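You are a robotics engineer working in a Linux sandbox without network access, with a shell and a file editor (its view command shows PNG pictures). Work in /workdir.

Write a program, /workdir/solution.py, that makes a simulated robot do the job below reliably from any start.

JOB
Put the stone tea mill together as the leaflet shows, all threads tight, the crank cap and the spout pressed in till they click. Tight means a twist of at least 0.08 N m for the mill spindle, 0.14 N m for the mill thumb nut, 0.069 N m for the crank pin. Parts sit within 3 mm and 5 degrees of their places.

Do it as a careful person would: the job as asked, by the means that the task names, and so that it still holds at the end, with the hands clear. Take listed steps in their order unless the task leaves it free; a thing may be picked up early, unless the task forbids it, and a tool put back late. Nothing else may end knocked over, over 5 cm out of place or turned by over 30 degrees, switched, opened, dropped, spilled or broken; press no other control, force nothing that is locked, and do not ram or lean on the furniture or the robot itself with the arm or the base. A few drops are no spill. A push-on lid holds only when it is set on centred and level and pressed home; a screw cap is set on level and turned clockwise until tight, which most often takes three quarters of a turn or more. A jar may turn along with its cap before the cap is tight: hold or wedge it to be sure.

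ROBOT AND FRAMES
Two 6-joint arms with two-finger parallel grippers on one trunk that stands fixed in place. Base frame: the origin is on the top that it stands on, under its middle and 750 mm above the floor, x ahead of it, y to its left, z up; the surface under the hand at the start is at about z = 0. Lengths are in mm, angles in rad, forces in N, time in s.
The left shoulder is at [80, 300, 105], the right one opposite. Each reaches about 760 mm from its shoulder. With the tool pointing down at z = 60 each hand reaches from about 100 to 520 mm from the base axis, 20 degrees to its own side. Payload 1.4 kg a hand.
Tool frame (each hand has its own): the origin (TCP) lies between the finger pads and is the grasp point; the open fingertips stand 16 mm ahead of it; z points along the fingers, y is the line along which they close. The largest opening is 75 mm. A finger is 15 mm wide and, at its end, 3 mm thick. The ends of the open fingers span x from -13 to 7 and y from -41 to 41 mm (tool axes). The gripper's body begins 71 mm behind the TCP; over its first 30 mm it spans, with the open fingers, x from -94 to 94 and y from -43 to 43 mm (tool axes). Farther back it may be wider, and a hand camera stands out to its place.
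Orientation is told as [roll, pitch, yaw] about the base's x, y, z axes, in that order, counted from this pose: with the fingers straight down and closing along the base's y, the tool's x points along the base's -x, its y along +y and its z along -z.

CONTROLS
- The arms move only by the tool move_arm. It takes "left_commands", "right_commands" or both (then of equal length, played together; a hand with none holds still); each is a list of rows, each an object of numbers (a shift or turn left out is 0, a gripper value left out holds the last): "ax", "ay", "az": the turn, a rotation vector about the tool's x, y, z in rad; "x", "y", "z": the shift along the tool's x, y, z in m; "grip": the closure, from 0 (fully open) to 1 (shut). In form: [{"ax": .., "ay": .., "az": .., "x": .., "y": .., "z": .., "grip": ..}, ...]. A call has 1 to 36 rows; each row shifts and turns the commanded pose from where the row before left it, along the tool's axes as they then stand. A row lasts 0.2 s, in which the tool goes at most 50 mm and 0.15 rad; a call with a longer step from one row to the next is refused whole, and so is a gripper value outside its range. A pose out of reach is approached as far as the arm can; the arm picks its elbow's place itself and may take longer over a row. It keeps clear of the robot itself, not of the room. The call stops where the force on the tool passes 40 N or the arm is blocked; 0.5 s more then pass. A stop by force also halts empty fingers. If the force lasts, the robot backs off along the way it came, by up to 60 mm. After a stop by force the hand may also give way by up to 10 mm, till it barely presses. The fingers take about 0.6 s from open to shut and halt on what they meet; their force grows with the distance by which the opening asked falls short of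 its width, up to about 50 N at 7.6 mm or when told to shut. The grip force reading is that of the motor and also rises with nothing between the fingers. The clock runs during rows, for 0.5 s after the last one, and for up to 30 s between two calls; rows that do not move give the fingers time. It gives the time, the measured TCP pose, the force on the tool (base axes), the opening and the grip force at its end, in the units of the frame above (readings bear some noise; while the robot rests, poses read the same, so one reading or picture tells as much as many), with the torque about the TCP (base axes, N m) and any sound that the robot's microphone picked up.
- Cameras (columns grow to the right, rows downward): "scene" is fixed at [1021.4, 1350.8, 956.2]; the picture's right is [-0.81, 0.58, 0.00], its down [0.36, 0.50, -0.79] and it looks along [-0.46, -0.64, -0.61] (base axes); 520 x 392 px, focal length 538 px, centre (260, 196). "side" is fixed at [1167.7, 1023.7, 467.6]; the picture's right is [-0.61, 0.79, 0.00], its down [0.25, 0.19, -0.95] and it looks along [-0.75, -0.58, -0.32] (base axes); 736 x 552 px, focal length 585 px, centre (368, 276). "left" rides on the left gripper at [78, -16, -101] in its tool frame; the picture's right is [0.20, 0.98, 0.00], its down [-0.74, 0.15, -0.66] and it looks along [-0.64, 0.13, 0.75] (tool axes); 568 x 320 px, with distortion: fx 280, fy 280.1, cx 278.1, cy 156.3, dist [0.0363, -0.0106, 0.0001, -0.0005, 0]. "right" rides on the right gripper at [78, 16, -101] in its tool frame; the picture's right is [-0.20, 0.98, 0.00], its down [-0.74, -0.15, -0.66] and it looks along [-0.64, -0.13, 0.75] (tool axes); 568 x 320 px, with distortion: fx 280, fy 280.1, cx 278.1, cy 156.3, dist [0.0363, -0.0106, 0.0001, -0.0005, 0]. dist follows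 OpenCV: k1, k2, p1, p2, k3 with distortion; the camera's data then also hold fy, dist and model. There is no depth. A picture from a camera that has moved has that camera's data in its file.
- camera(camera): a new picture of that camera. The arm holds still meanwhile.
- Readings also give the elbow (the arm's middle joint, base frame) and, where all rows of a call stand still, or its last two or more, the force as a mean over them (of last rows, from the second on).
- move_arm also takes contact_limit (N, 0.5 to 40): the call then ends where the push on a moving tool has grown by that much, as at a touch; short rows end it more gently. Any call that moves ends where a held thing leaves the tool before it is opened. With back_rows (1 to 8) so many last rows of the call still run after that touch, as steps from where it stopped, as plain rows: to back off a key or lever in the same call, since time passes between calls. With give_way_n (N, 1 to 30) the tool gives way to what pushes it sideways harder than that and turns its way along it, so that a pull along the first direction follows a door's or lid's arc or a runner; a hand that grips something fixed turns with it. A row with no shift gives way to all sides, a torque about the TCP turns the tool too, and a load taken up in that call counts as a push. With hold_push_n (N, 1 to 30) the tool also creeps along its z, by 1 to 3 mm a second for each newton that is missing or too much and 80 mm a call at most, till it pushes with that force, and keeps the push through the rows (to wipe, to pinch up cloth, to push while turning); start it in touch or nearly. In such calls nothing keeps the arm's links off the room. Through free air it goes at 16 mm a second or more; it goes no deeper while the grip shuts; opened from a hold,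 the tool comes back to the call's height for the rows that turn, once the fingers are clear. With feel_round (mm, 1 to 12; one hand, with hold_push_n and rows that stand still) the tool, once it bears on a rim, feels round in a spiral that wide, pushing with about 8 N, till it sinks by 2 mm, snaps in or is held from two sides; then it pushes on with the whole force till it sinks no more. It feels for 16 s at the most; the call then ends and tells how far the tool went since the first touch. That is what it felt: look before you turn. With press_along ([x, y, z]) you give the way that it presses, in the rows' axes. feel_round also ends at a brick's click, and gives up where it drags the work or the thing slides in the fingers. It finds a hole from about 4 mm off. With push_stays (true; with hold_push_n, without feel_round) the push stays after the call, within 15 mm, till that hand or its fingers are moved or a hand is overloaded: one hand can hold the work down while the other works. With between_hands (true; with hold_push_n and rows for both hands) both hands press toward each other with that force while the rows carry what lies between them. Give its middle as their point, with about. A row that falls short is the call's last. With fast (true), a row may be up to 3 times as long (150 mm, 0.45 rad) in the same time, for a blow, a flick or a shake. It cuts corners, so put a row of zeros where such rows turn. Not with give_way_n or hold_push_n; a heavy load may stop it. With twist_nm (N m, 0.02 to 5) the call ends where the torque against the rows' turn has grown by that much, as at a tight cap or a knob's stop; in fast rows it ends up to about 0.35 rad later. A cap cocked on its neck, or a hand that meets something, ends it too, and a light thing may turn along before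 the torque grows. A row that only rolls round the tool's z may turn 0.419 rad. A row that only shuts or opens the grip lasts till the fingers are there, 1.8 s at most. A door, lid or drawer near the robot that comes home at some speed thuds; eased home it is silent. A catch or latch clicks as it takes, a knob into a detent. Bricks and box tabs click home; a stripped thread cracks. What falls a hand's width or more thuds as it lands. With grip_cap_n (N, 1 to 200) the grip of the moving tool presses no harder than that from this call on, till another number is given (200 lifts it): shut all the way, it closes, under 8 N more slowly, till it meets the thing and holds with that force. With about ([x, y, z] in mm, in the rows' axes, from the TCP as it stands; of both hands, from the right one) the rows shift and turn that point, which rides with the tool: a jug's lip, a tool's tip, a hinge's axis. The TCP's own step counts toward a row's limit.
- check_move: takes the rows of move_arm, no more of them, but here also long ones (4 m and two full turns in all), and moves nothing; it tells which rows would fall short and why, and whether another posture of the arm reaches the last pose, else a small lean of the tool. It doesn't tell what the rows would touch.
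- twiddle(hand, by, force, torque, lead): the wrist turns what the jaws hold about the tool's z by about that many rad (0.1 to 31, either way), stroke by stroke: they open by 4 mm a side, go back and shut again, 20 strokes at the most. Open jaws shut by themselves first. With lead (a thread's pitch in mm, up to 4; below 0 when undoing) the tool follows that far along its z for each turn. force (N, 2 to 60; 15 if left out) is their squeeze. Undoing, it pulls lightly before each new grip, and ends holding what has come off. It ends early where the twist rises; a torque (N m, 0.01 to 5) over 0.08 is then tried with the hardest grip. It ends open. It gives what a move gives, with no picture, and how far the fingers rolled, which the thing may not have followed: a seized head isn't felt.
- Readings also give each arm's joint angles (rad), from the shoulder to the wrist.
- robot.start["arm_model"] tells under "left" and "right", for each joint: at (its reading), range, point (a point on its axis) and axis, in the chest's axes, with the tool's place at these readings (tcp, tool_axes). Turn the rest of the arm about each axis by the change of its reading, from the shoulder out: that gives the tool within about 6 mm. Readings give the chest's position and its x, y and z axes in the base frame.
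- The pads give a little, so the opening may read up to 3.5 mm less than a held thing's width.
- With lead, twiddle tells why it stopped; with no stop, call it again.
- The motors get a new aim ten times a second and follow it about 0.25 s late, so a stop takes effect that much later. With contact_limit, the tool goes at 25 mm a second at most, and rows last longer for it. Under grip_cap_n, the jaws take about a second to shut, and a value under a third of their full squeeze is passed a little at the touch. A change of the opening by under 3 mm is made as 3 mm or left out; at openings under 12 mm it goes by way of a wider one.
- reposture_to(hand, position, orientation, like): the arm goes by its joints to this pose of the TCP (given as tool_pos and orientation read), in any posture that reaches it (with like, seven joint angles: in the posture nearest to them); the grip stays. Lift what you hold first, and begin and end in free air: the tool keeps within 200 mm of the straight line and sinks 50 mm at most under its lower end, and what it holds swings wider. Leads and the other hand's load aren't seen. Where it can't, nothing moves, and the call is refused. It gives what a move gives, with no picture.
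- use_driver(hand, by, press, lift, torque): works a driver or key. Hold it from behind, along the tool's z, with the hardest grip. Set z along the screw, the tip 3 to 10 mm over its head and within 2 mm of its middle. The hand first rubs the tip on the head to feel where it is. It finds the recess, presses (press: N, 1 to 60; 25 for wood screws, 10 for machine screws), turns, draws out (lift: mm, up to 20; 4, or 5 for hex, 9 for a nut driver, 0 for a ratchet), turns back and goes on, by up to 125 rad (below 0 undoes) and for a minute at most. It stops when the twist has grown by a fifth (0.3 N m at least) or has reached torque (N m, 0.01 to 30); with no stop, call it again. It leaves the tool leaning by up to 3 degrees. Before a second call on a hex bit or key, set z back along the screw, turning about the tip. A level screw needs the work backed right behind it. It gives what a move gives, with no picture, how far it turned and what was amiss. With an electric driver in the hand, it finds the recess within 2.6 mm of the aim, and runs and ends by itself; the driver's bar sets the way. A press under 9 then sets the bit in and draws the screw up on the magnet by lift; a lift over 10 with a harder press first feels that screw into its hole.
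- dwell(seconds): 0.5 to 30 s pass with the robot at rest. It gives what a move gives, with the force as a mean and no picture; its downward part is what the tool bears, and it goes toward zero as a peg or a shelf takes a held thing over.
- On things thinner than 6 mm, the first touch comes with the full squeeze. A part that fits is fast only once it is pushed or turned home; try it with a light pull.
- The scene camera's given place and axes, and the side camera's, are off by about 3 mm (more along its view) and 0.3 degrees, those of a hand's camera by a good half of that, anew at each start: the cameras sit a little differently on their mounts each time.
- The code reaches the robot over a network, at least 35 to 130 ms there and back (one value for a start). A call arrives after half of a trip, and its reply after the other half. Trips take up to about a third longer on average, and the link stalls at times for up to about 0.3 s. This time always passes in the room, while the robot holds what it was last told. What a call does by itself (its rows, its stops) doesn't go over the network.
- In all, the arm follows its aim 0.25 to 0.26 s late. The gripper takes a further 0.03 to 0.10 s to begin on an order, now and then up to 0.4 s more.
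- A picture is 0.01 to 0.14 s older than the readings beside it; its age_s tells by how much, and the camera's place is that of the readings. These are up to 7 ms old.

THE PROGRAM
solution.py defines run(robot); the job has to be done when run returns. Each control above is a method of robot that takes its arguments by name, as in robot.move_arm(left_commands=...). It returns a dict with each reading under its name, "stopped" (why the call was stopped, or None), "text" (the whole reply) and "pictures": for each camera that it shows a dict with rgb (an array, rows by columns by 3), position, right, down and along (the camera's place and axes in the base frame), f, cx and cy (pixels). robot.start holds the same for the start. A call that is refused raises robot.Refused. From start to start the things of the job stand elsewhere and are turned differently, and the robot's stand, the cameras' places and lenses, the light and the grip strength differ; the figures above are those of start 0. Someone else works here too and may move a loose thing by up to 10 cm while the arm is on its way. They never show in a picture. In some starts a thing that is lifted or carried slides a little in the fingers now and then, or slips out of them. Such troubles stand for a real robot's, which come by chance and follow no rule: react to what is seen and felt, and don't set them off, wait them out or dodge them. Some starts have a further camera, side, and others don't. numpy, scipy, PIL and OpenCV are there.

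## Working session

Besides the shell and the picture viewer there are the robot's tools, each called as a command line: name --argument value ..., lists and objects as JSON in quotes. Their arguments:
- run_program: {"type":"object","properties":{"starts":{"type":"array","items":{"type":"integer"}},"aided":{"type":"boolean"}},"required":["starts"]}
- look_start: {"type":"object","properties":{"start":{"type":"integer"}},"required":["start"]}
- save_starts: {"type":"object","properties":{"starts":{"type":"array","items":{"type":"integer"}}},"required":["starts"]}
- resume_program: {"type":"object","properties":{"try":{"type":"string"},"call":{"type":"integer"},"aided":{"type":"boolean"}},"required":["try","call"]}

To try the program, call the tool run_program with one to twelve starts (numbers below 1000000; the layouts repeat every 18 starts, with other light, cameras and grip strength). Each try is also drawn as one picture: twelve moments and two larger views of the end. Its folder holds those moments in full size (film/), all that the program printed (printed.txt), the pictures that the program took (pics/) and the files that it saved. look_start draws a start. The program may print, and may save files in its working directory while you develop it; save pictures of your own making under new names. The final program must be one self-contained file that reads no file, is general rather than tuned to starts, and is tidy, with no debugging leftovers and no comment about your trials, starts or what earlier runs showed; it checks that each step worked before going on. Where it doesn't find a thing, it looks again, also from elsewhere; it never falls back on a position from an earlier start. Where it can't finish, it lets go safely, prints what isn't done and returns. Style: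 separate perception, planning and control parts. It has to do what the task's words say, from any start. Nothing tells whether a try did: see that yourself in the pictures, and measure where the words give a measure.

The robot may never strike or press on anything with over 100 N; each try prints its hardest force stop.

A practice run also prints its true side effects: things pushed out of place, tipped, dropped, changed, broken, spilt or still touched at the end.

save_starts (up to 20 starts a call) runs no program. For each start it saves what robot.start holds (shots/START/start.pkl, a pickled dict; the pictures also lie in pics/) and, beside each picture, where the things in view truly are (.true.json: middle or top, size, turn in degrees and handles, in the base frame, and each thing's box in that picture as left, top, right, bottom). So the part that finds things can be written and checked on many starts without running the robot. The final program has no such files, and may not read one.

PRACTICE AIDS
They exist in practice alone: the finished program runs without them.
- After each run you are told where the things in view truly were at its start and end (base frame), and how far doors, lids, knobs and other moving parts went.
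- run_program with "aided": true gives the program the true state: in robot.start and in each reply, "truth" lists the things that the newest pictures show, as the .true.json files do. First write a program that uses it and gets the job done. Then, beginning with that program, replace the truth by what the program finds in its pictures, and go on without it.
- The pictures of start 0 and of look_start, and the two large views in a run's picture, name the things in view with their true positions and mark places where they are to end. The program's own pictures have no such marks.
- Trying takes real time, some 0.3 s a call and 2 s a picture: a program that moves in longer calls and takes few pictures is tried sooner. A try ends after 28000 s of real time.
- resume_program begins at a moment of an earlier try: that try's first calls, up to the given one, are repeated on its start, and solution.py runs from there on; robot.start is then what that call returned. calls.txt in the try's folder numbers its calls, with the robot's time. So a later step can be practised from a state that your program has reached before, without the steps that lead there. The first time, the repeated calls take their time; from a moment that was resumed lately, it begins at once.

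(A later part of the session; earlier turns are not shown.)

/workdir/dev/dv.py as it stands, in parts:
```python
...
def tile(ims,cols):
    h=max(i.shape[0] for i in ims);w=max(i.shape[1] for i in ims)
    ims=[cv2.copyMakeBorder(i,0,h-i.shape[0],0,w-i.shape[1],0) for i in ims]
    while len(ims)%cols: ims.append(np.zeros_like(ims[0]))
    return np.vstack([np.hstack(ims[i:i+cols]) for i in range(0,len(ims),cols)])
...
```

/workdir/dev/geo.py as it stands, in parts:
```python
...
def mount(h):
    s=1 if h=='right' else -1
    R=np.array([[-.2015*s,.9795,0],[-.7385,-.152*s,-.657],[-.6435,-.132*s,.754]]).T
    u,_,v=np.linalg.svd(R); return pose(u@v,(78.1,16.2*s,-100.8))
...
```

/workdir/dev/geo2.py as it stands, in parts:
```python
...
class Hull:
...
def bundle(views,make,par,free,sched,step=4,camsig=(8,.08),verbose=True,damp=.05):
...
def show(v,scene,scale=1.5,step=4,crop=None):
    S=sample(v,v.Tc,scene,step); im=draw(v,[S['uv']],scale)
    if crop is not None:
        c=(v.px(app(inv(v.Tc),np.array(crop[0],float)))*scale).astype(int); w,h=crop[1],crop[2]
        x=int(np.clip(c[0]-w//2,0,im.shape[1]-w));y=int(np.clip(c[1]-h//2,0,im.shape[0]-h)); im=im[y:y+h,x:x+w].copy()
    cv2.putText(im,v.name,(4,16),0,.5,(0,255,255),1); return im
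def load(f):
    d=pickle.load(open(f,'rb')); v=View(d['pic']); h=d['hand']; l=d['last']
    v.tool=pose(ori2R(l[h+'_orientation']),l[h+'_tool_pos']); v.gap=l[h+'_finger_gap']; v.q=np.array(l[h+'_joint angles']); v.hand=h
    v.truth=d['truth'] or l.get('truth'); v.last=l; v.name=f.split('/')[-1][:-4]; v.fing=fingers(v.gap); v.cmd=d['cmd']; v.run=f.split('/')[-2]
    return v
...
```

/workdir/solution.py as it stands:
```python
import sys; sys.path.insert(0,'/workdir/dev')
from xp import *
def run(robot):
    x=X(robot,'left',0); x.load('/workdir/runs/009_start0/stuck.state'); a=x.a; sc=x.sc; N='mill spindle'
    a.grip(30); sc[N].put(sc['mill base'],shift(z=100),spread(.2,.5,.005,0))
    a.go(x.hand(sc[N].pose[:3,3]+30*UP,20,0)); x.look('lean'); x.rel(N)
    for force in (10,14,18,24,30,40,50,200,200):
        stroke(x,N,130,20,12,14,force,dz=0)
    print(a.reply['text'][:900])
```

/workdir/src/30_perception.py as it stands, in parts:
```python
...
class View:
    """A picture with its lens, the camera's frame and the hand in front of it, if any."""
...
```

resume_program --try "009_start0" --call 158 --aided true

```text
start 0: the program ran to its end; ended at 307 s after 48 calls; force stops 0; side effects: mill spindle is still touched; picture: runs/010_start0/film.png
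truly, at the start (base frame, mm): mill base middle [278.0, 500.0, 55.0], turned 89.0 degrees; brass sleeve middle [271.0, 318.0, 30.0], turned 93.0 degrees; runner stone middle [468.0, 688.0, 23.0], turned -112.0 degrees; crank grip middle [339.0, 321.0, 32.0], turned 93.0 degrees; copper hopper middle [117.0, 558.0, 25.0], turned 119.0 degrees; hopper lid middle [203.0, 826.0, 17.0], turned 74.0 degrees; powder bowl middle [517.0, 156.0, 17.0], turned 88.0 degrees; powder sieve middle [415.0, 155.0, 9.0], turned 69.0 degrees; mill spindle middle [275.0, 250.0, 40.0], turned 93.0 degrees; mill thumb nut middle [410.0, 256.0, 18.0], turned 93.0 degrees; crank pin middle [343.0, 253.0, 43.0], turned 93.0 degrees; crank cap middle [407.0, 324.0, 18.0], turned 93.0 degrees; bamboo spout middle [462.0, 421.0, 9.0], turned 103.0 degrees; paper cup middle [388.0, -293.0, 73.0], turned 101.0 degrees; peg board middle [341.0, 287.0, 10.0], turned 93.0 degrees; paper cup middle [397.0, -53.0, 73.0], turned 102.0 degrees
truly, at the end (base frame, mm): mill base middle [278.0, 500.0, 55.0], turned 89.0 degrees; brass sleeve middle [272.0, 318.0, 30.0], turned 93.0 degrees; runner stone middle [468.0, 688.0, 23.0], turned -112.0 degrees; crank grip middle [339.0, 321.0, 32.0], turned 93.0 degrees; copper hopper middle [117.0, 558.0, 25.0], turned 119.0 degrees; hopper lid middle [203.0, 826.0, 17.0], turned 74.0 degrees; powder bowl middle [517.0, 156.0, 17.0], turned 88.0 degrees; powder sieve middle [415.0, 155.0, 9.0], turned 69.0 degrees; mill spindle middle [277.0, 460.0, 130.0], turned 142.0 degrees; mill thumb nut middle [410.0, 256.0, 18.0], turned 92.0 degrees; crank pin middle [343.0, 253.0, 43.0], turned 92.0 degrees; crank cap middle [407.0, 324.0, 18.0], turned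 93.0 degrees; bamboo spout middle [462.0, 421.0, 9.0], turned 103.0 degrees; paper cup middle [388.0, -293.0, 73.0], turned 101.0 degrees; peg board middle [341.0, 287.0, 10.0], turned 92.0 degrees; paper cup middle [397.0, -53.0, 73.0], turned 102.0 degrees
 look lean [ 0.95  0.    0.65  0.1   0.   -0.08] base=0.93 spindle=0.72 stone=0.81 lid=0.82 spout=0.71
    mill spindle in mill base [ -0.02  -0.   100.28] axis [-0.04 -0.06] | truth ([277.0, 460.0, 130.0], 0, 154.0)
F10(13) gap 13.2 hand 24 part 3 z 130 tilt 0 Tz -0.02->0.10 lagrot 0.28 F [-0.1 -1.6  0.4]  
F14(10) gap 13.5 hand 24 part 0 z 130 tilt 0 Tz -0.05->0.10 lagrot 0.42 F [ 0.  -1.7  1.1]  
F18(14) gap 13.5 hand 24 part 0 z 130 tilt 0 Tz -0.01->0.10 lagrot 0.12 F [-0.6 -4.5 -0.1]  
F24(21) gap 13.2 hand 23 part 1 z 130 tilt 0 Tz -0.04->0.14 lagrot 0.69 F [ 3.3 -0.7  1.7]  
F30(29) gap 13.2 hand 23 part 8 z 130 tilt 0 Tz 0.02->0.16 lagrot 0.67 F [ 0.1 -3.   0.2]  
F40(34) gap 13.0 hand 23 part 0 z 130 tilt 0 Tz -0.02->0.19 lagrot 0.67 F [ 1.3 -1.8  0.5]  
F50(51) gap 13.0 hand 22 part 0 z 130 tilt 0 Tz -0.01->0.23 lagrot 1.30 F [ 0.1 -2.5  0. ]  
F200(50) gap 13.0 hand 23 part 0 z 130 tilt 0 Tz 0.07->0.28 lagrot 0.97 F [3.2 0.3 1. ]  
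F200(50) gap 13.0 hand 22 part 0 z 130 tilt 0 Tz -0.06->0.24 lagrot 1.45 F [ 2.  -1.4  1.1]  
t: 307.0
left_tool_pos: [281.2, 462.7, 136.5]
left_orientation: [0.018, -0.352, 0.417]
left_ft_force: [2.0, -1.4, 1.1]
left_ft_torque: [0.08, 0.03, 0.24]
left_finger_gap: 12.7
left_gripper_force: 50.1
left_joint angles: [-0.637, -0.148, 0.0, 1.916, 1.026, 1.513, -0.206]
left_elbow: [45.0, 289.1, 365.9]
right_tool_pos: [304.1, -296.1, 127.3]
right_orientation: [0.008, 0.017, -0.002]
right_ft_force: [-0.1, 0.0, -0.5]
right_ft_torque: [0.02, -0.01, -0.03]
right_finger_gap: 75.1
right_gripper_force: 0.0
right_joint angles: [0.007, 0.075, 0.0, 1.742, 1.342, 1.562, 0.009]
right_elbow: [100.0, -300.0, 368.1]
left joints allow a turn about the tool's z of: [1.92, -2.443]
chest position: [0.1, -0.2, 105.0]
chest axes: [[1.0, 0.0, 0.0], [0.0, 1.0, 0.0], [0.0, 0.0, 1.0]]
```

```bash
cd /workdir
cat > tmp/f1.py <<'E'
import sys; sys.path.insert(0,'dev')
from geo2 import *
import geo2
V=[]
for k in range(18):
    s=pickle.load(open(f'shots/{k}/start.pkl','rb'))
    for h in('left','right'):
        v=View(s['pictures'][h]); v.gap=s[h+'_finger_gap']; v.T0=mount(h); v.Tc=v.T0.copy(); v.name=f'{k}{h}'; V.append(v)
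for f in __import__('glob').glob('runs/005*/fing*.pkl'):
    v=load(f); del v.fing
    if v.gap<20: continue
    v.T0=mount(v.hand); v.Tc=v.T0.copy(); V.append(v)
Z=[16,12,-2,-12,-30,-52]
P=dict(z0=16)
for i,(a,b,t) in enumerate([(-5,6,2.5),(-9,6.5,3.5),(-20,7,6),(-29,7.5,8),(-47,8.5,15),(-88,10,26)]): P.update({f'a{i}':a,f'b{i}':b,f't{i}':t})
def make(p,v):
    z=[p['z0']]+Z[1:]; out=[]
    for s in(1,-1):
        sec=lambda i:[(p[f'a{i}'],s*v.gap/2,z[i]),(p[f'b{i}'],s*v.gap/2,z[i]),(p[f'b{i}'],s*(v.gap/2+p[f't{i}']),z[i]),(p[f'a{i}'],s*(v.gap/2+1),z[i])]
        for i in range(5): out.append(Hull(BLACK,sec(i)+sec(i+1),[(0,4),(2,6)]*(i<4)+[(2,6)]*(i==4)+[(1,2),(0,1)]*(i==0)))
    return [(out,np.eye(4))]
geo2.TABLE=(120,110,100)
free=['t0','t1','t2','t3','t4','t5','a0','a1','a2','a3','a4','z0','b0','b1','b2','b3','b4','b5']
bundle(V,make,P,[],[(10,4),(8,3)],step=2,camsig=(1.5,.003))
bundle(V,make,P,free,[(8,3),(6,2),(5,1.5),(4,1),(3,.7),(2,.5),(2,.5)],step=2,camsig=(1.8,.003),damp=5)
D=np.array([np.r_[(v.Tc-v.T0)[:3,3],v.fit[1]] for v in V[:36]]); print(D.mean(0),D.std(0))
cv2.imwrite('tmp/a.png',tile([show(v,make(P,v),2,2)[150:] for v in (V[0],V[3],V[10],V[-1])],1)[:,:1136])
E
python3 tmp/f1.py
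```

```text
med 1.065 
med 0.139 t0=2.40(0.13) t1=2.61(0.13) t2=5.18(0.12) t3=6.89(0.12) t4=13.83(0.17) t5=23.46(0.20) a0=-4.32(0.33) a1=-7.71(0.23) a2=-19.42(0.20) a3=-26.09(0.19) a4=-38.73(0.20) z0=15.24(0.18) b0=6.30(0.16) b1=7.17(0.20) b2=7.09(0.19) b3=7.13(0.18) b4=7.67(0.18) b5=7.24(0.21)
[ 0.05983098 -0.00164242  0.14852067  0.78055556] [1.43105737 1.02319497 1.18408899 0.19283224]
```

View /workdir/tmp/a.png

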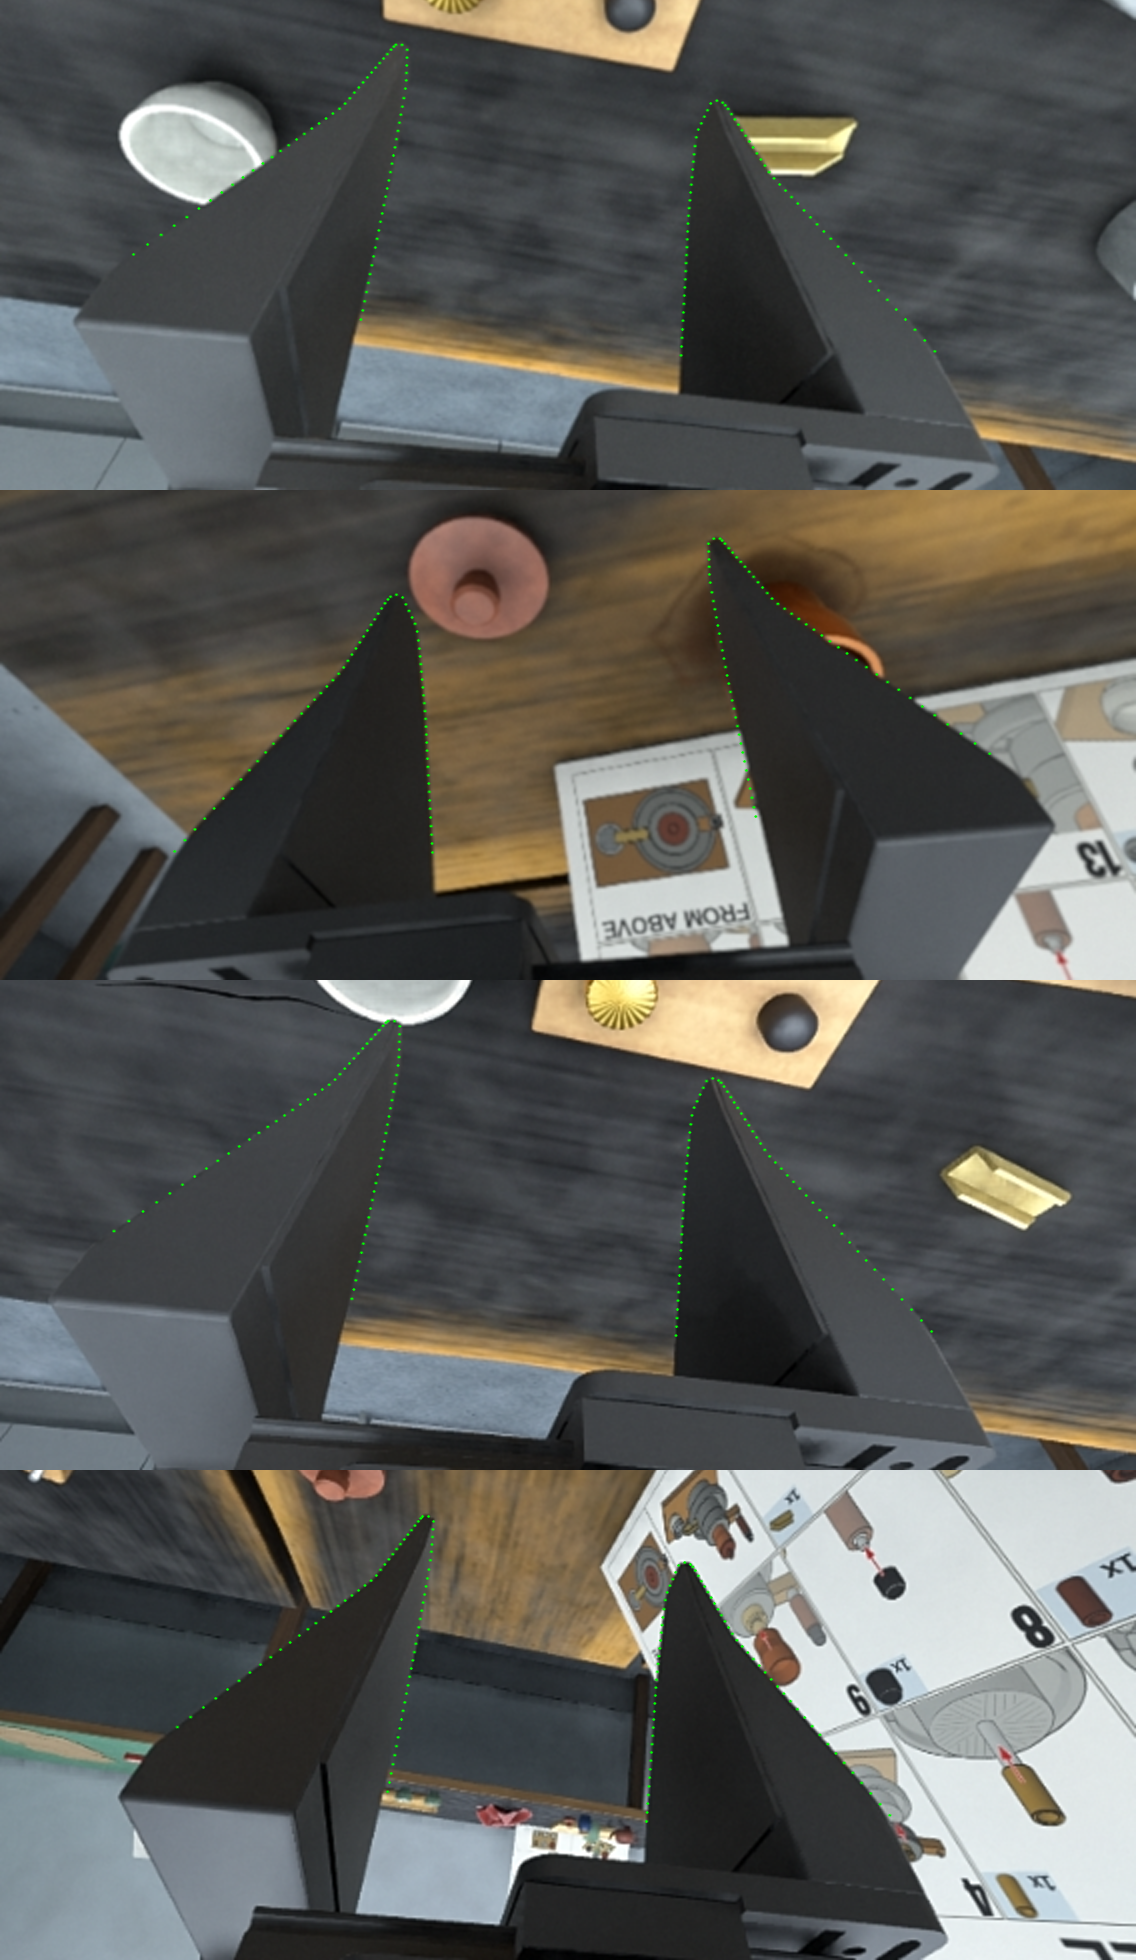

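```bash
cd /workdir && ls && wc -l src/*.py dev/*.py && cat build.sh
```

```text
build.sh
dev
pics
runs
shots
solution.py
src
start0
tmp
    21 src/00_head.py
   192 src/10_geometry.py
    84 src/20_models.py
    44 src/25_kinematics.py
   363 src/30_perception.py
    78 src/50_control.py
    42 dev/dv.py
    67 dev/ex.py
   133 dev/geo.py
   166 dev/geo2.py
    39 dev/kin.py
   792 dev/lib.py
    10 dev/millmodel.py
    69 dev/multi.py
    30 dev/partmodel.py
    16 dev/sheet.py
    81 dev/xp.py
  2227 total
#!/bin/bash
# joins src/ into lib.py (for experiments) ; with "final" also into solution.py
cd /workdir
python3 - "$@" <<'P'
import glob,sys
text='\n\n\n'.join(open(f).read().strip('\n') for f in sorted(glob.glob('src/*.py')))+'\n'
open('dev/lib.py','w').write(text)
if 'final' in sys.argv: open('solution.py','w').write(text)
P
```

```bash
cd /workdir && cat src/00_head.py src/10_geometry.py src/20_models.py src/25_kinematics.py
```

```text
"""Assemble the stone tea mill in the leaflet's order.

Perception fits edge models of the parts to the pictures and keeps one Kalman estimate of all poses and
of the arms' own errors. Planning picks an arm, a lean and a clear path for each step. Control moves,
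feels and checks. Lengths are in mm, angles in rad, forces in N.
"""
import itertools
from dataclasses import dataclass

import cv2
import numpy as np
from scipy.spatial import ConvexHull
from scipy.spatial.transform import Rotation

UP = np.array([0.0, 0.0, 1.0])
DOWN = np.diag([-1.0, 1.0, -1.0])
DEG = np.pi / 180


class Trouble(Exception):
    """A step did not go as it should."""
# ======================================================================================================
# Geometry
# ======================================================================================================

def turn(vector):
    return Rotation.from_rotvec(np.asarray(vector, float)).as_matrix()


def turn_vector(matrix):
    return Rotation.from_matrix(matrix).as_rotvec()


def pose(axes=None, place=(0, 0, 0)):
    result = np.eye(4)
    result[:3, 3] = place
    if axes is not None:
        result[:3, :3] = axes
    return result


def shift(x=0.0, y=0.0, z=0.0):
    return pose(None, (x, y, z))


def upright(x=0.0, y=0.0, z=0.0, yaw=0.0):
    return pose(turn(UP * yaw), (x, y, z))


def nudge(twist):
    return pose(turn(twist[3:]), twist[:3])


def inverse(frame):
    return pose(frame[:3, :3].T, -frame[:3, :3].T @ frame[:3, 3])


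def carry(frame, points):
    return np.asarray(points, float) @ frame[:3, :3].T + frame[:3, 3]


def adjoint(frame):
    """The matrix that takes a twist (shift, turn) in this frame to one about the base's origin."""
    axes = frame[:3, :3]
    return np.block([[axes, np.cross(frame[:3, 3], axes.T).T], [np.zeros((3, 3)), axes]])


def blend(start, end, share):
    axes = turn(share * turn_vector(end[:3, :3] @ start[:3, :3].T)) @ start[:3, :3]
    return pose(axes, start[:3, 3] + share * (end[:3, 3] - start[:3, 3]))


def separation(start, end):
    """The distance and the angle between two poses."""
    return (np.linalg.norm(end[:3, 3] - start[:3, 3]),
            np.linalg.norm(turn_vector(start[:3, :3].T @ end[:3, :3])))


def straight(start, end, step=30.0, angle=0.12):
    """Poses along the straight way from start (left out) to end."""
    length, swing = separation(start, end)
    count = int(max(1, np.ceil(length / step), np.ceil(swing / angle)))
    return [blend(start, end, k / count) for k in range(1, count + 1)]


def yaw_of(frame):
    return np.arctan2(frame[1, 0] - frame[0, 1], frame[0, 0] + frame[1, 1])


def tilt_of(frame):
    return np.arccos(np.clip(frame[2, 2], -1, 1))


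def wrap(angle):
    return (angle + np.pi) % (2 * np.pi) - np.pi


def unit(vectors):
    return vectors / (np.linalg.norm(vectors, axis=-1, keepdims=True) + 1e-12)


def line_points(start, end, step):
    """Points spread along a line, with its direction at each."""
    count = max(1, int(np.linalg.norm(end - start) / step + 0.37))
    shares = (np.arange(count) + 0.5) / count
    return start + shares[:, None] * (end - start), np.tile(unit(end - start), (count, 1))


class Lathe:
    """A turned solid, given by its (radius, height) profile from the foot up the outside.

    rings and sides pick the profile's corners and stretches that show as edges, tints overrides the colour
    of single stretches, and gap leaves out the rings' sector around +x.
    """

    def __init__(self, colour, profile, rings=None, sides=None, at=(0, 0), gap=0.0, tints=None, shiny=False):
        self.profile = np.array(profile, float)
        self.at = np.array([*at, 0.0])
        self.gap, self.shiny = gap, shiny
        steps = np.diff(self.profile, axis=0)
        self.rising = np.flatnonzero(steps[:, 1] > 0)
        self.rings = np.flatnonzero(self.profile[:, 0] > 0) if rings is None else rings
        self.sides = self.rising if sides is None else sides
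        shade = np.where(steps[:, 1] < 0, 0.3, 0.55)
        light = shade + (1 - shade) * np.maximum(-unit(steps)[:, 0], 0)
        self.colours = light[:, None] * np.array(colour, float)
        for index, tint in (tints or {}).items():
            self.colours[index] = tint

    def curves(self, eye, step):
        """The edges as seen from eye, each as points and tangents."""
        for radius, height in self.profile[self.rings]:
            count = max(12, int(2 * np.pi * radius / step))
            angles = (np.arange(count) + 0.5) * 2 * np.pi / count - np.pi
            angles = angles[np.abs(angles) >= self.gap]
            cos, sin = np.cos(angles), np.sin(angles)
            yield np.c_[radius * cos, radius * sin, height + 0 * cos] + self.at, np.c_[-sin, cos, 0 * cos]
        x, y, z = eye - self.at
        for index in self.sides:
            (r0, z0), (r1, z1) = self.profile[index:index + 2]
            cosine = (r0 - (r1 - r0) / (z1 - z0) * (z0 - z)) / max(np.hypot(x, y), 1e-6)
            if abs(cosine) < 0.98:
                for angle in np.arctan2(y, x) + np.arccos(cosine) * np.array([1, -1]):
                    out = np.array([np.cos(angle), np.sin(angle), 0])
                    yield line_points(self.at + r0 * out + z0 * UP, self.at + r1 * out + z1 * UP, step)

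    def hit(self, eye, rays):
        """How far along each ray the surface is met, and its colour there."""
        x, y, z = eye - self.at
        rise = np.where(np.abs(rays[:, 2]) < 1e-9, 1e-9, rays[:, 2])
        flat, mixed, square = rays[:, 0] ** 2 + rays[:, 1] ** 2, x * rays[:, 0] + y * rays[:, 1], x * x + y * y
        reach = np.full((len(self.profile) - 1, len(rays)), np.inf)
        for index, ((r0, z0), (r1, z1)) in enumerate(zip(self.profile, self.profile[1:])):
            if z0 == z1:
                t = (z0 - z) / rise
                r2 = square + t * (2 * mixed + t * flat)
                reach[index] = np.where((t > 0) & ((r2 - r0 * r0) * (r2 - r1 * r1) <= 0), t, np.inf)
                continue
            slope = (r1 - r0) / (z1 - z0)
            radius = r0 + slope * (z - z0)
            a, b = flat - (slope * rise) ** 2, mixed - radius * slope * rise
            a = np.where(np.abs(a) < 1e-9, 1e-9, a)
            disc = b * b - a * (square - radius ** 2)
            root = np.sqrt(np.maximum(disc, 0))
            for t in ((-b - root) / a, (-b + root) / a):
                height = z + t * rise
                met = (disc > 0) & (t > 0) & ((height - z0) * (height - z1) <= 0)
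                reach[index] = np.where(met, np.minimum(reach[index], t), reach[index])
        return reach.min(0), self.colours[reach.argmin(0)]

    def distance(self, points):
        """How far each point lies outside the solid's envelope."""
        radial = np.hypot(points[..., 0] - self.at[0], points[..., 1] - self.at[1])
        result = np.full(radial.shape, np.inf)
        for index in self.rising:
            (r0, z0), (r1, z1) = self.profile[index:index + 2]
            out, over = radial - max(r0, r1), np.maximum(z0 - points[..., 2], points[..., 2] - z1)
            result = np.minimum(result, np.where((out > 0) & (over > 0), np.hypot(out, over),
                                                 np.maximum(out, over)))
        return result


class Hull:
    """A convex solid, given by its corners; lines picks the pairs of them that show as edges."""

    shiny = False

    def __init__(self, colour, corners, lines=()):
        self.corners, self.lines = np.array(corners, float), lines
        self.planes = np.unique(np.round(ConvexHull(self.corners).equations, 6), axis=0)
        self.colours = (0.55 + 0.45 * np.maximum(self.planes[:, 2], 0))[:, None] * np.array(colour, float)

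    def curves(self, eye, step):
        return (line_points(self.corners[a], self.corners[b], step) for a, b in self.lines)

    def hit(self, eye, rays):
        facing = rays @ self.planes[:, :3].T
        facing = np.where(np.abs(facing) < 1e-9, 1e-9, facing)
        t = -(self.planes[:, :3] @ eye + self.planes[:, 3]) / facing
        entries = np.where(facing < 0, t, -np.inf)
        entry, leave = entries.max(1), np.where(facing > 0, t, np.inf).min(1)
        return np.where((entry < leave) & (entry > 0), entry, np.inf), self.colours[entries.argmax(1)]

    def distance(self, points):
        return (points @ self.planes[:, :3].T + self.planes[:, 3]).max(-1)


TOP_LINES = ((4, 5), (5, 6), (6, 7), (7, 4))


def box(colour, xs, ys, zs, lines=TOP_LINES):
    outline = ((xs[0], ys[0]), (xs[1], ys[0]), (xs[1], ys[1]), (xs[0], ys[1]))
    return Hull(colour, [(x, y, z) for z in zs for x, y in outline], lines)
# ======================================================================================================
# What the things look like. Each stands on its origin; the mill's origin is under its axis, +x to the bowl.
# ======================================================================================================

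STONE, WOOD, BRASS, STEEL = (165, 172, 178), (225, 180, 120), (215, 170, 55), (200, 203, 210)
COPPER, CLAY, ROSEWOOD, CHINA = (205, 105, 50), (175, 105, 90), (150, 80, 70), (205, 208, 200)
BAMBOO, BLACK, PAPER, TABLE = (200, 185, 105), (30, 30, 33), (225, 225, 220), (75, 68, 58)


def spout_wall(side):
    outline = ((-32.5, 0), (32.5, 0), (32.5, 4), (13.7, 18), (-32.5, 18))
    return Hull(BAMBOO, [(x, side * y, z) for y in (8, 11) for x, z in outline],
                ((2, 3), (3, 4), (4, 0), (5, 6), (6, 7), (7, 8), (8, 9), (9, 5), (4, 9)))


SHAPES = {
    "mill base": [
        box(WOOD, (-85, 165), (-82, 82), (0, 17.4)),
        Lathe(STONE, [(52, 17.4), (52, 56), (77.5, 62.5), (77.5, 79.6), (70.1, 79.6), (67.4, 68.2), (47.8, 68.2)],
              rings=[0, 2, 3, 4, 5, 6], sides=[0, 2], gap=0.3, tints={5: (130, 135, 140)}),
        Lathe(STONE, [(47.8, 68.2), (47.8, 100), (0, 100)], rings=[1]),
        Lathe(STEEL, [(1.85, 100), (1.85, 110.2), (0, 110.2)], rings=[1], tints={1: (225, 228, 235)}, shiny=True),
        Lathe((175, 135, 85), [(21.3, 17.45), (0, 17.45)], at=(124, 0)),
        box(STONE, (77.5, 87.7), (-13.6, 13.6), (55, 63.3), TOP_LINES[:3])],
    "peg board": [box(WOOD, (-62.3, 62.3), (-97.2, 97.2), (0, 10))],
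    "mill spindle": [
        Lathe(STEEL, [(6.85, 0), (6.85, 45), (3, 45), (3, 59.3), (0, 59.3)], rings=[0, 1, 3],
              tints={0: (140, 115, 85), 2: (125, 128, 135)}, shiny=True)],
    "brass sleeve": [
        Lathe(BRASS, [(10.75, 0), (10.75, 39.8), (7.6, 39.8), (7.6, 0)], rings=[0, 1, 2],
              tints={0: (170, 105, 25), 2: (60, 30, 8)}, shiny=True)],
    "runner stone": [
        Lathe(STONE, [(48, 0), (48, 29.1), (46.3, 31.1), (21.3, 31.1)], rings=[0, 1]),
        Lathe(BRASS, [(21.3, 31.1), (21.3, 46), (16.65, 46), (16.65, 31.1), (11.3, 31.1), (11.3, 46), (8.2, 46),
                      (8.2, 0)], rings=[0, 1, 2, 5, 6], sides=[0],
              tints={0: (130, 110, 45), 2: (40, 30, 8), 3: (40, 30, 8), 4: (60, 48, 15), 6: (40, 30, 8)}),
        box(WOOD, (-93, -47), (-11.7, 11.7), (8.7, 24),
            ((4, 5), (6, 7), (7, 4), (0, 1), (2, 3), (3, 0), (0, 4), (3, 7))),
        Lathe(STEEL, [(1.9, 24), (1.9, 35), (0, 35)], rings=[1], at=(-80.6, 0), tints={1: (235, 238, 245)},
              shiny=True)],
    "mill thumb nut": [
        Lathe(BRASS, [(13, 0), (13, 16.7), (11.7, 17.1), (0, 17.1)], rings=[0, 1],
              tints={0: (140, 85, 20), 1: (215, 175, 60), 2: (225, 190, 70)})],
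    "crank pin": [
        Lathe(STEEL, [(9, 0), (9, 12.3), (5.9, 12.3), (5.9, 56.1), (3, 56.1), (3, 65.1), (0, 65.1)],
              tints={0: (140, 115, 85), 2: (140, 115, 85), 4: (130, 115, 100)}, shiny=True)],
    "crank grip": [
        Lathe(ROSEWOOD, [(11.8, 0), (11.8, 44), (6.4, 44), (6.4, 0)], rings=[0, 1, 2], tints={2: (35, 18, 15)})],
    "crank cap": [Lathe(BLACK, [(9.8, 0), (9.8, 10.5), (8.75, 13.6), (6, 16), (0, 16)])],
    "copper hopper": [
        Lathe(COPPER, [(25.4, 0), (25.4, 14.3), (30, 30.8), (30, 50), (26.6, 50), (22.6, 0)], rings=[0, 3, 4],
              tints={4: (55, 18, 6)})],
    "hopper lid": [
        Lathe(CLAY, [(26, 0), (26, 6), (30, 6), (30, 9.5), (9.4, 13.4), (9.4, 28), (6.7, 33), (0, 33)],
              rings=[2, 3, 4, 5])],
    "powder bowl": [
        Lathe(CHINA, [(19, 0), (22.7, 7.3), (29, 34), (25.6, 34), (17, 5), (0, 5)], rings=[0, 2, 3],
              tints={3: (130, 132, 125), 4: (140, 142, 135)})],
    "powder sieve": [
        Lathe(STEEL, [(24, 0), (24, 14), (29, 14), (29, 18), (26.1, 18), (20, 3), (0, 3)], rings=[3, 4], sides=[2],
              tints={0: (70, 70, 72), 2: (80, 80, 84), 4: (100, 103, 110), 5: (130, 135, 145)}, shiny=True)],
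    "bamboo spout": [spout_wall(1), spout_wall(-1),
                     box((165, 150, 85), (-32.5, 32.5), (-8, 8), (0, 4.3), ((5, 6), (7, 4)))],
    "paper cup": [Lathe(PAPER, [(30, 0), (44, 146), (0, 146)], rings=[1])],
}

PEGS = {"brass sleeve": (34, 68, 10), "crank grip": (34, 0, 10), "crank cap": (34, -68, 10),
        "mill spindle": (-34, 68, 10), "crank pin": (-34, 0, 10), "mill thumb nut": (-34, -68, 10)}

# A finger's sections from the tip back, in the tool's frame: z, the span in x, the thickness.
FINGER = np.array([(16, -6, 6, 3), (-12, -29, 7.5, 8), (-35, -53, 9, 16), (-52, -90, 10, 26), (-62, -90, 10, 26)],
                  float)
FULL_GAP = 75.0


def hand_shape(gap, margin=2.0):
    """What the hand hides from its own camera."""
    def section(side, z, x0, x1, thickness):
        return [(x, side * (gap / 2 + y), z + margin) for x in (x0 - margin, x1 + margin)
                for y in (-margin, thickness + margin)]

    return [box(BLACK, (-90, 22), (-70, 70), (-90, -61), ())] + [
        Hull(BLACK, section(side, *near) + section(side, *far))
        for side in (1, -1) for near, far in zip(FINGER, FINGER[1:])]
class Kinematics:
    """One arm's joints: a turn about the vertical, three pitch joints, the wrist's yaw and the roll."""

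    def __init__(self, start, side):
        model = start["arm_model"][side]
        used = [i for i, axis in enumerate(model["axis"]) if np.linalg.norm(axis) > 0.5]
        chest = np.array(start["chest position"], float)
        self.rest = np.array(model["at"], float)[used]
        self.low, self.high = np.array(model["range"], float)[used].T
        self.points = np.array(model["point"], float)[used] + chest
        self.axes = unit(np.array(model["axis"], float)[used])
        self.tool = pose(Rotation.from_matrix(np.array(model["tool_axes"]).T).as_matrix(), model["tcp"] + chest)
        self.base = self.points[0, :2]
        self.level = np.r_[0, self.rest[1:4], np.pi / 2, 0]
        self.level[3] -= turn_vector(self.forward(self.level)[0][:3, :3] @ DOWN)[1]
        tool, points, axes = self.forward(self.level)
        self.signs = np.sign(axes[range(6), (2, 1, 1, 1, 0, 2)])
        wrist = np.array([points[5, 0], points[5, 1], points[4, 2]])
        self.wrist = carry(inverse(tool), wrist)
        plane = [complex(p[0] - self.base[0], p[2]) for p in (*points[1:4], wrist)]
        self.shoulder, self.links = plane[0], np.diff(plane)

    def forward(self, angles):
        """The tool's pose, and a point on each joint's axis with its direction."""
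        frame, points, axes = np.eye(4), [], []
        for point, axis, swing in zip(self.points, self.axes, turn(self.axes * (angles - self.rest)[:, None])):
            points.append(carry(frame, point))
            axes.append(frame[:3, :3] @ axis)
            frame = frame @ pose(swing, point - swing @ point)
        return frame @ self.tool, np.array(points), np.array(axes)

    def solve(self, tool):
        """The joint angles for a pose, and by how much they stay within their ranges (below 0: they don't)."""
        x, y, z = carry(tool, self.wrist) - (*self.base, 0)
        heading = np.arctan2(y, x)
        m = turn(-heading * UP) @ tool[:3, :3] @ DOWN
        pitch, yaw, roll = np.arctan2(m[0, 2], m[2, 2]), -np.arcsin(np.clip(m[1, 2], -1, 1)), np.arctan2(*m[1, :2])
        upper, fore, neck = self.links
        span = complex(np.hypot(x, y), z) - neck * np.exp(-1j * pitch) - self.shoulder
        cosine = (abs(span) ** 2 - abs(upper) ** 2 - abs(fore) ** 2) / (2 * abs(upper) * abs(fore))
        elbow = np.angle(fore / upper) + np.arccos(np.clip(cosine, -1, 1))
        shoulder = -np.angle(span / (upper + fore * np.exp(-1j * elbow)))
        angles = self.level + self.signs * (heading, shoulder, elbow, pitch - shoulder - elbow, yaw, roll)
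        return angles, min((angles - self.low).min(), (self.high - angles).min(), 3 * (1 - abs(cosine)))
```

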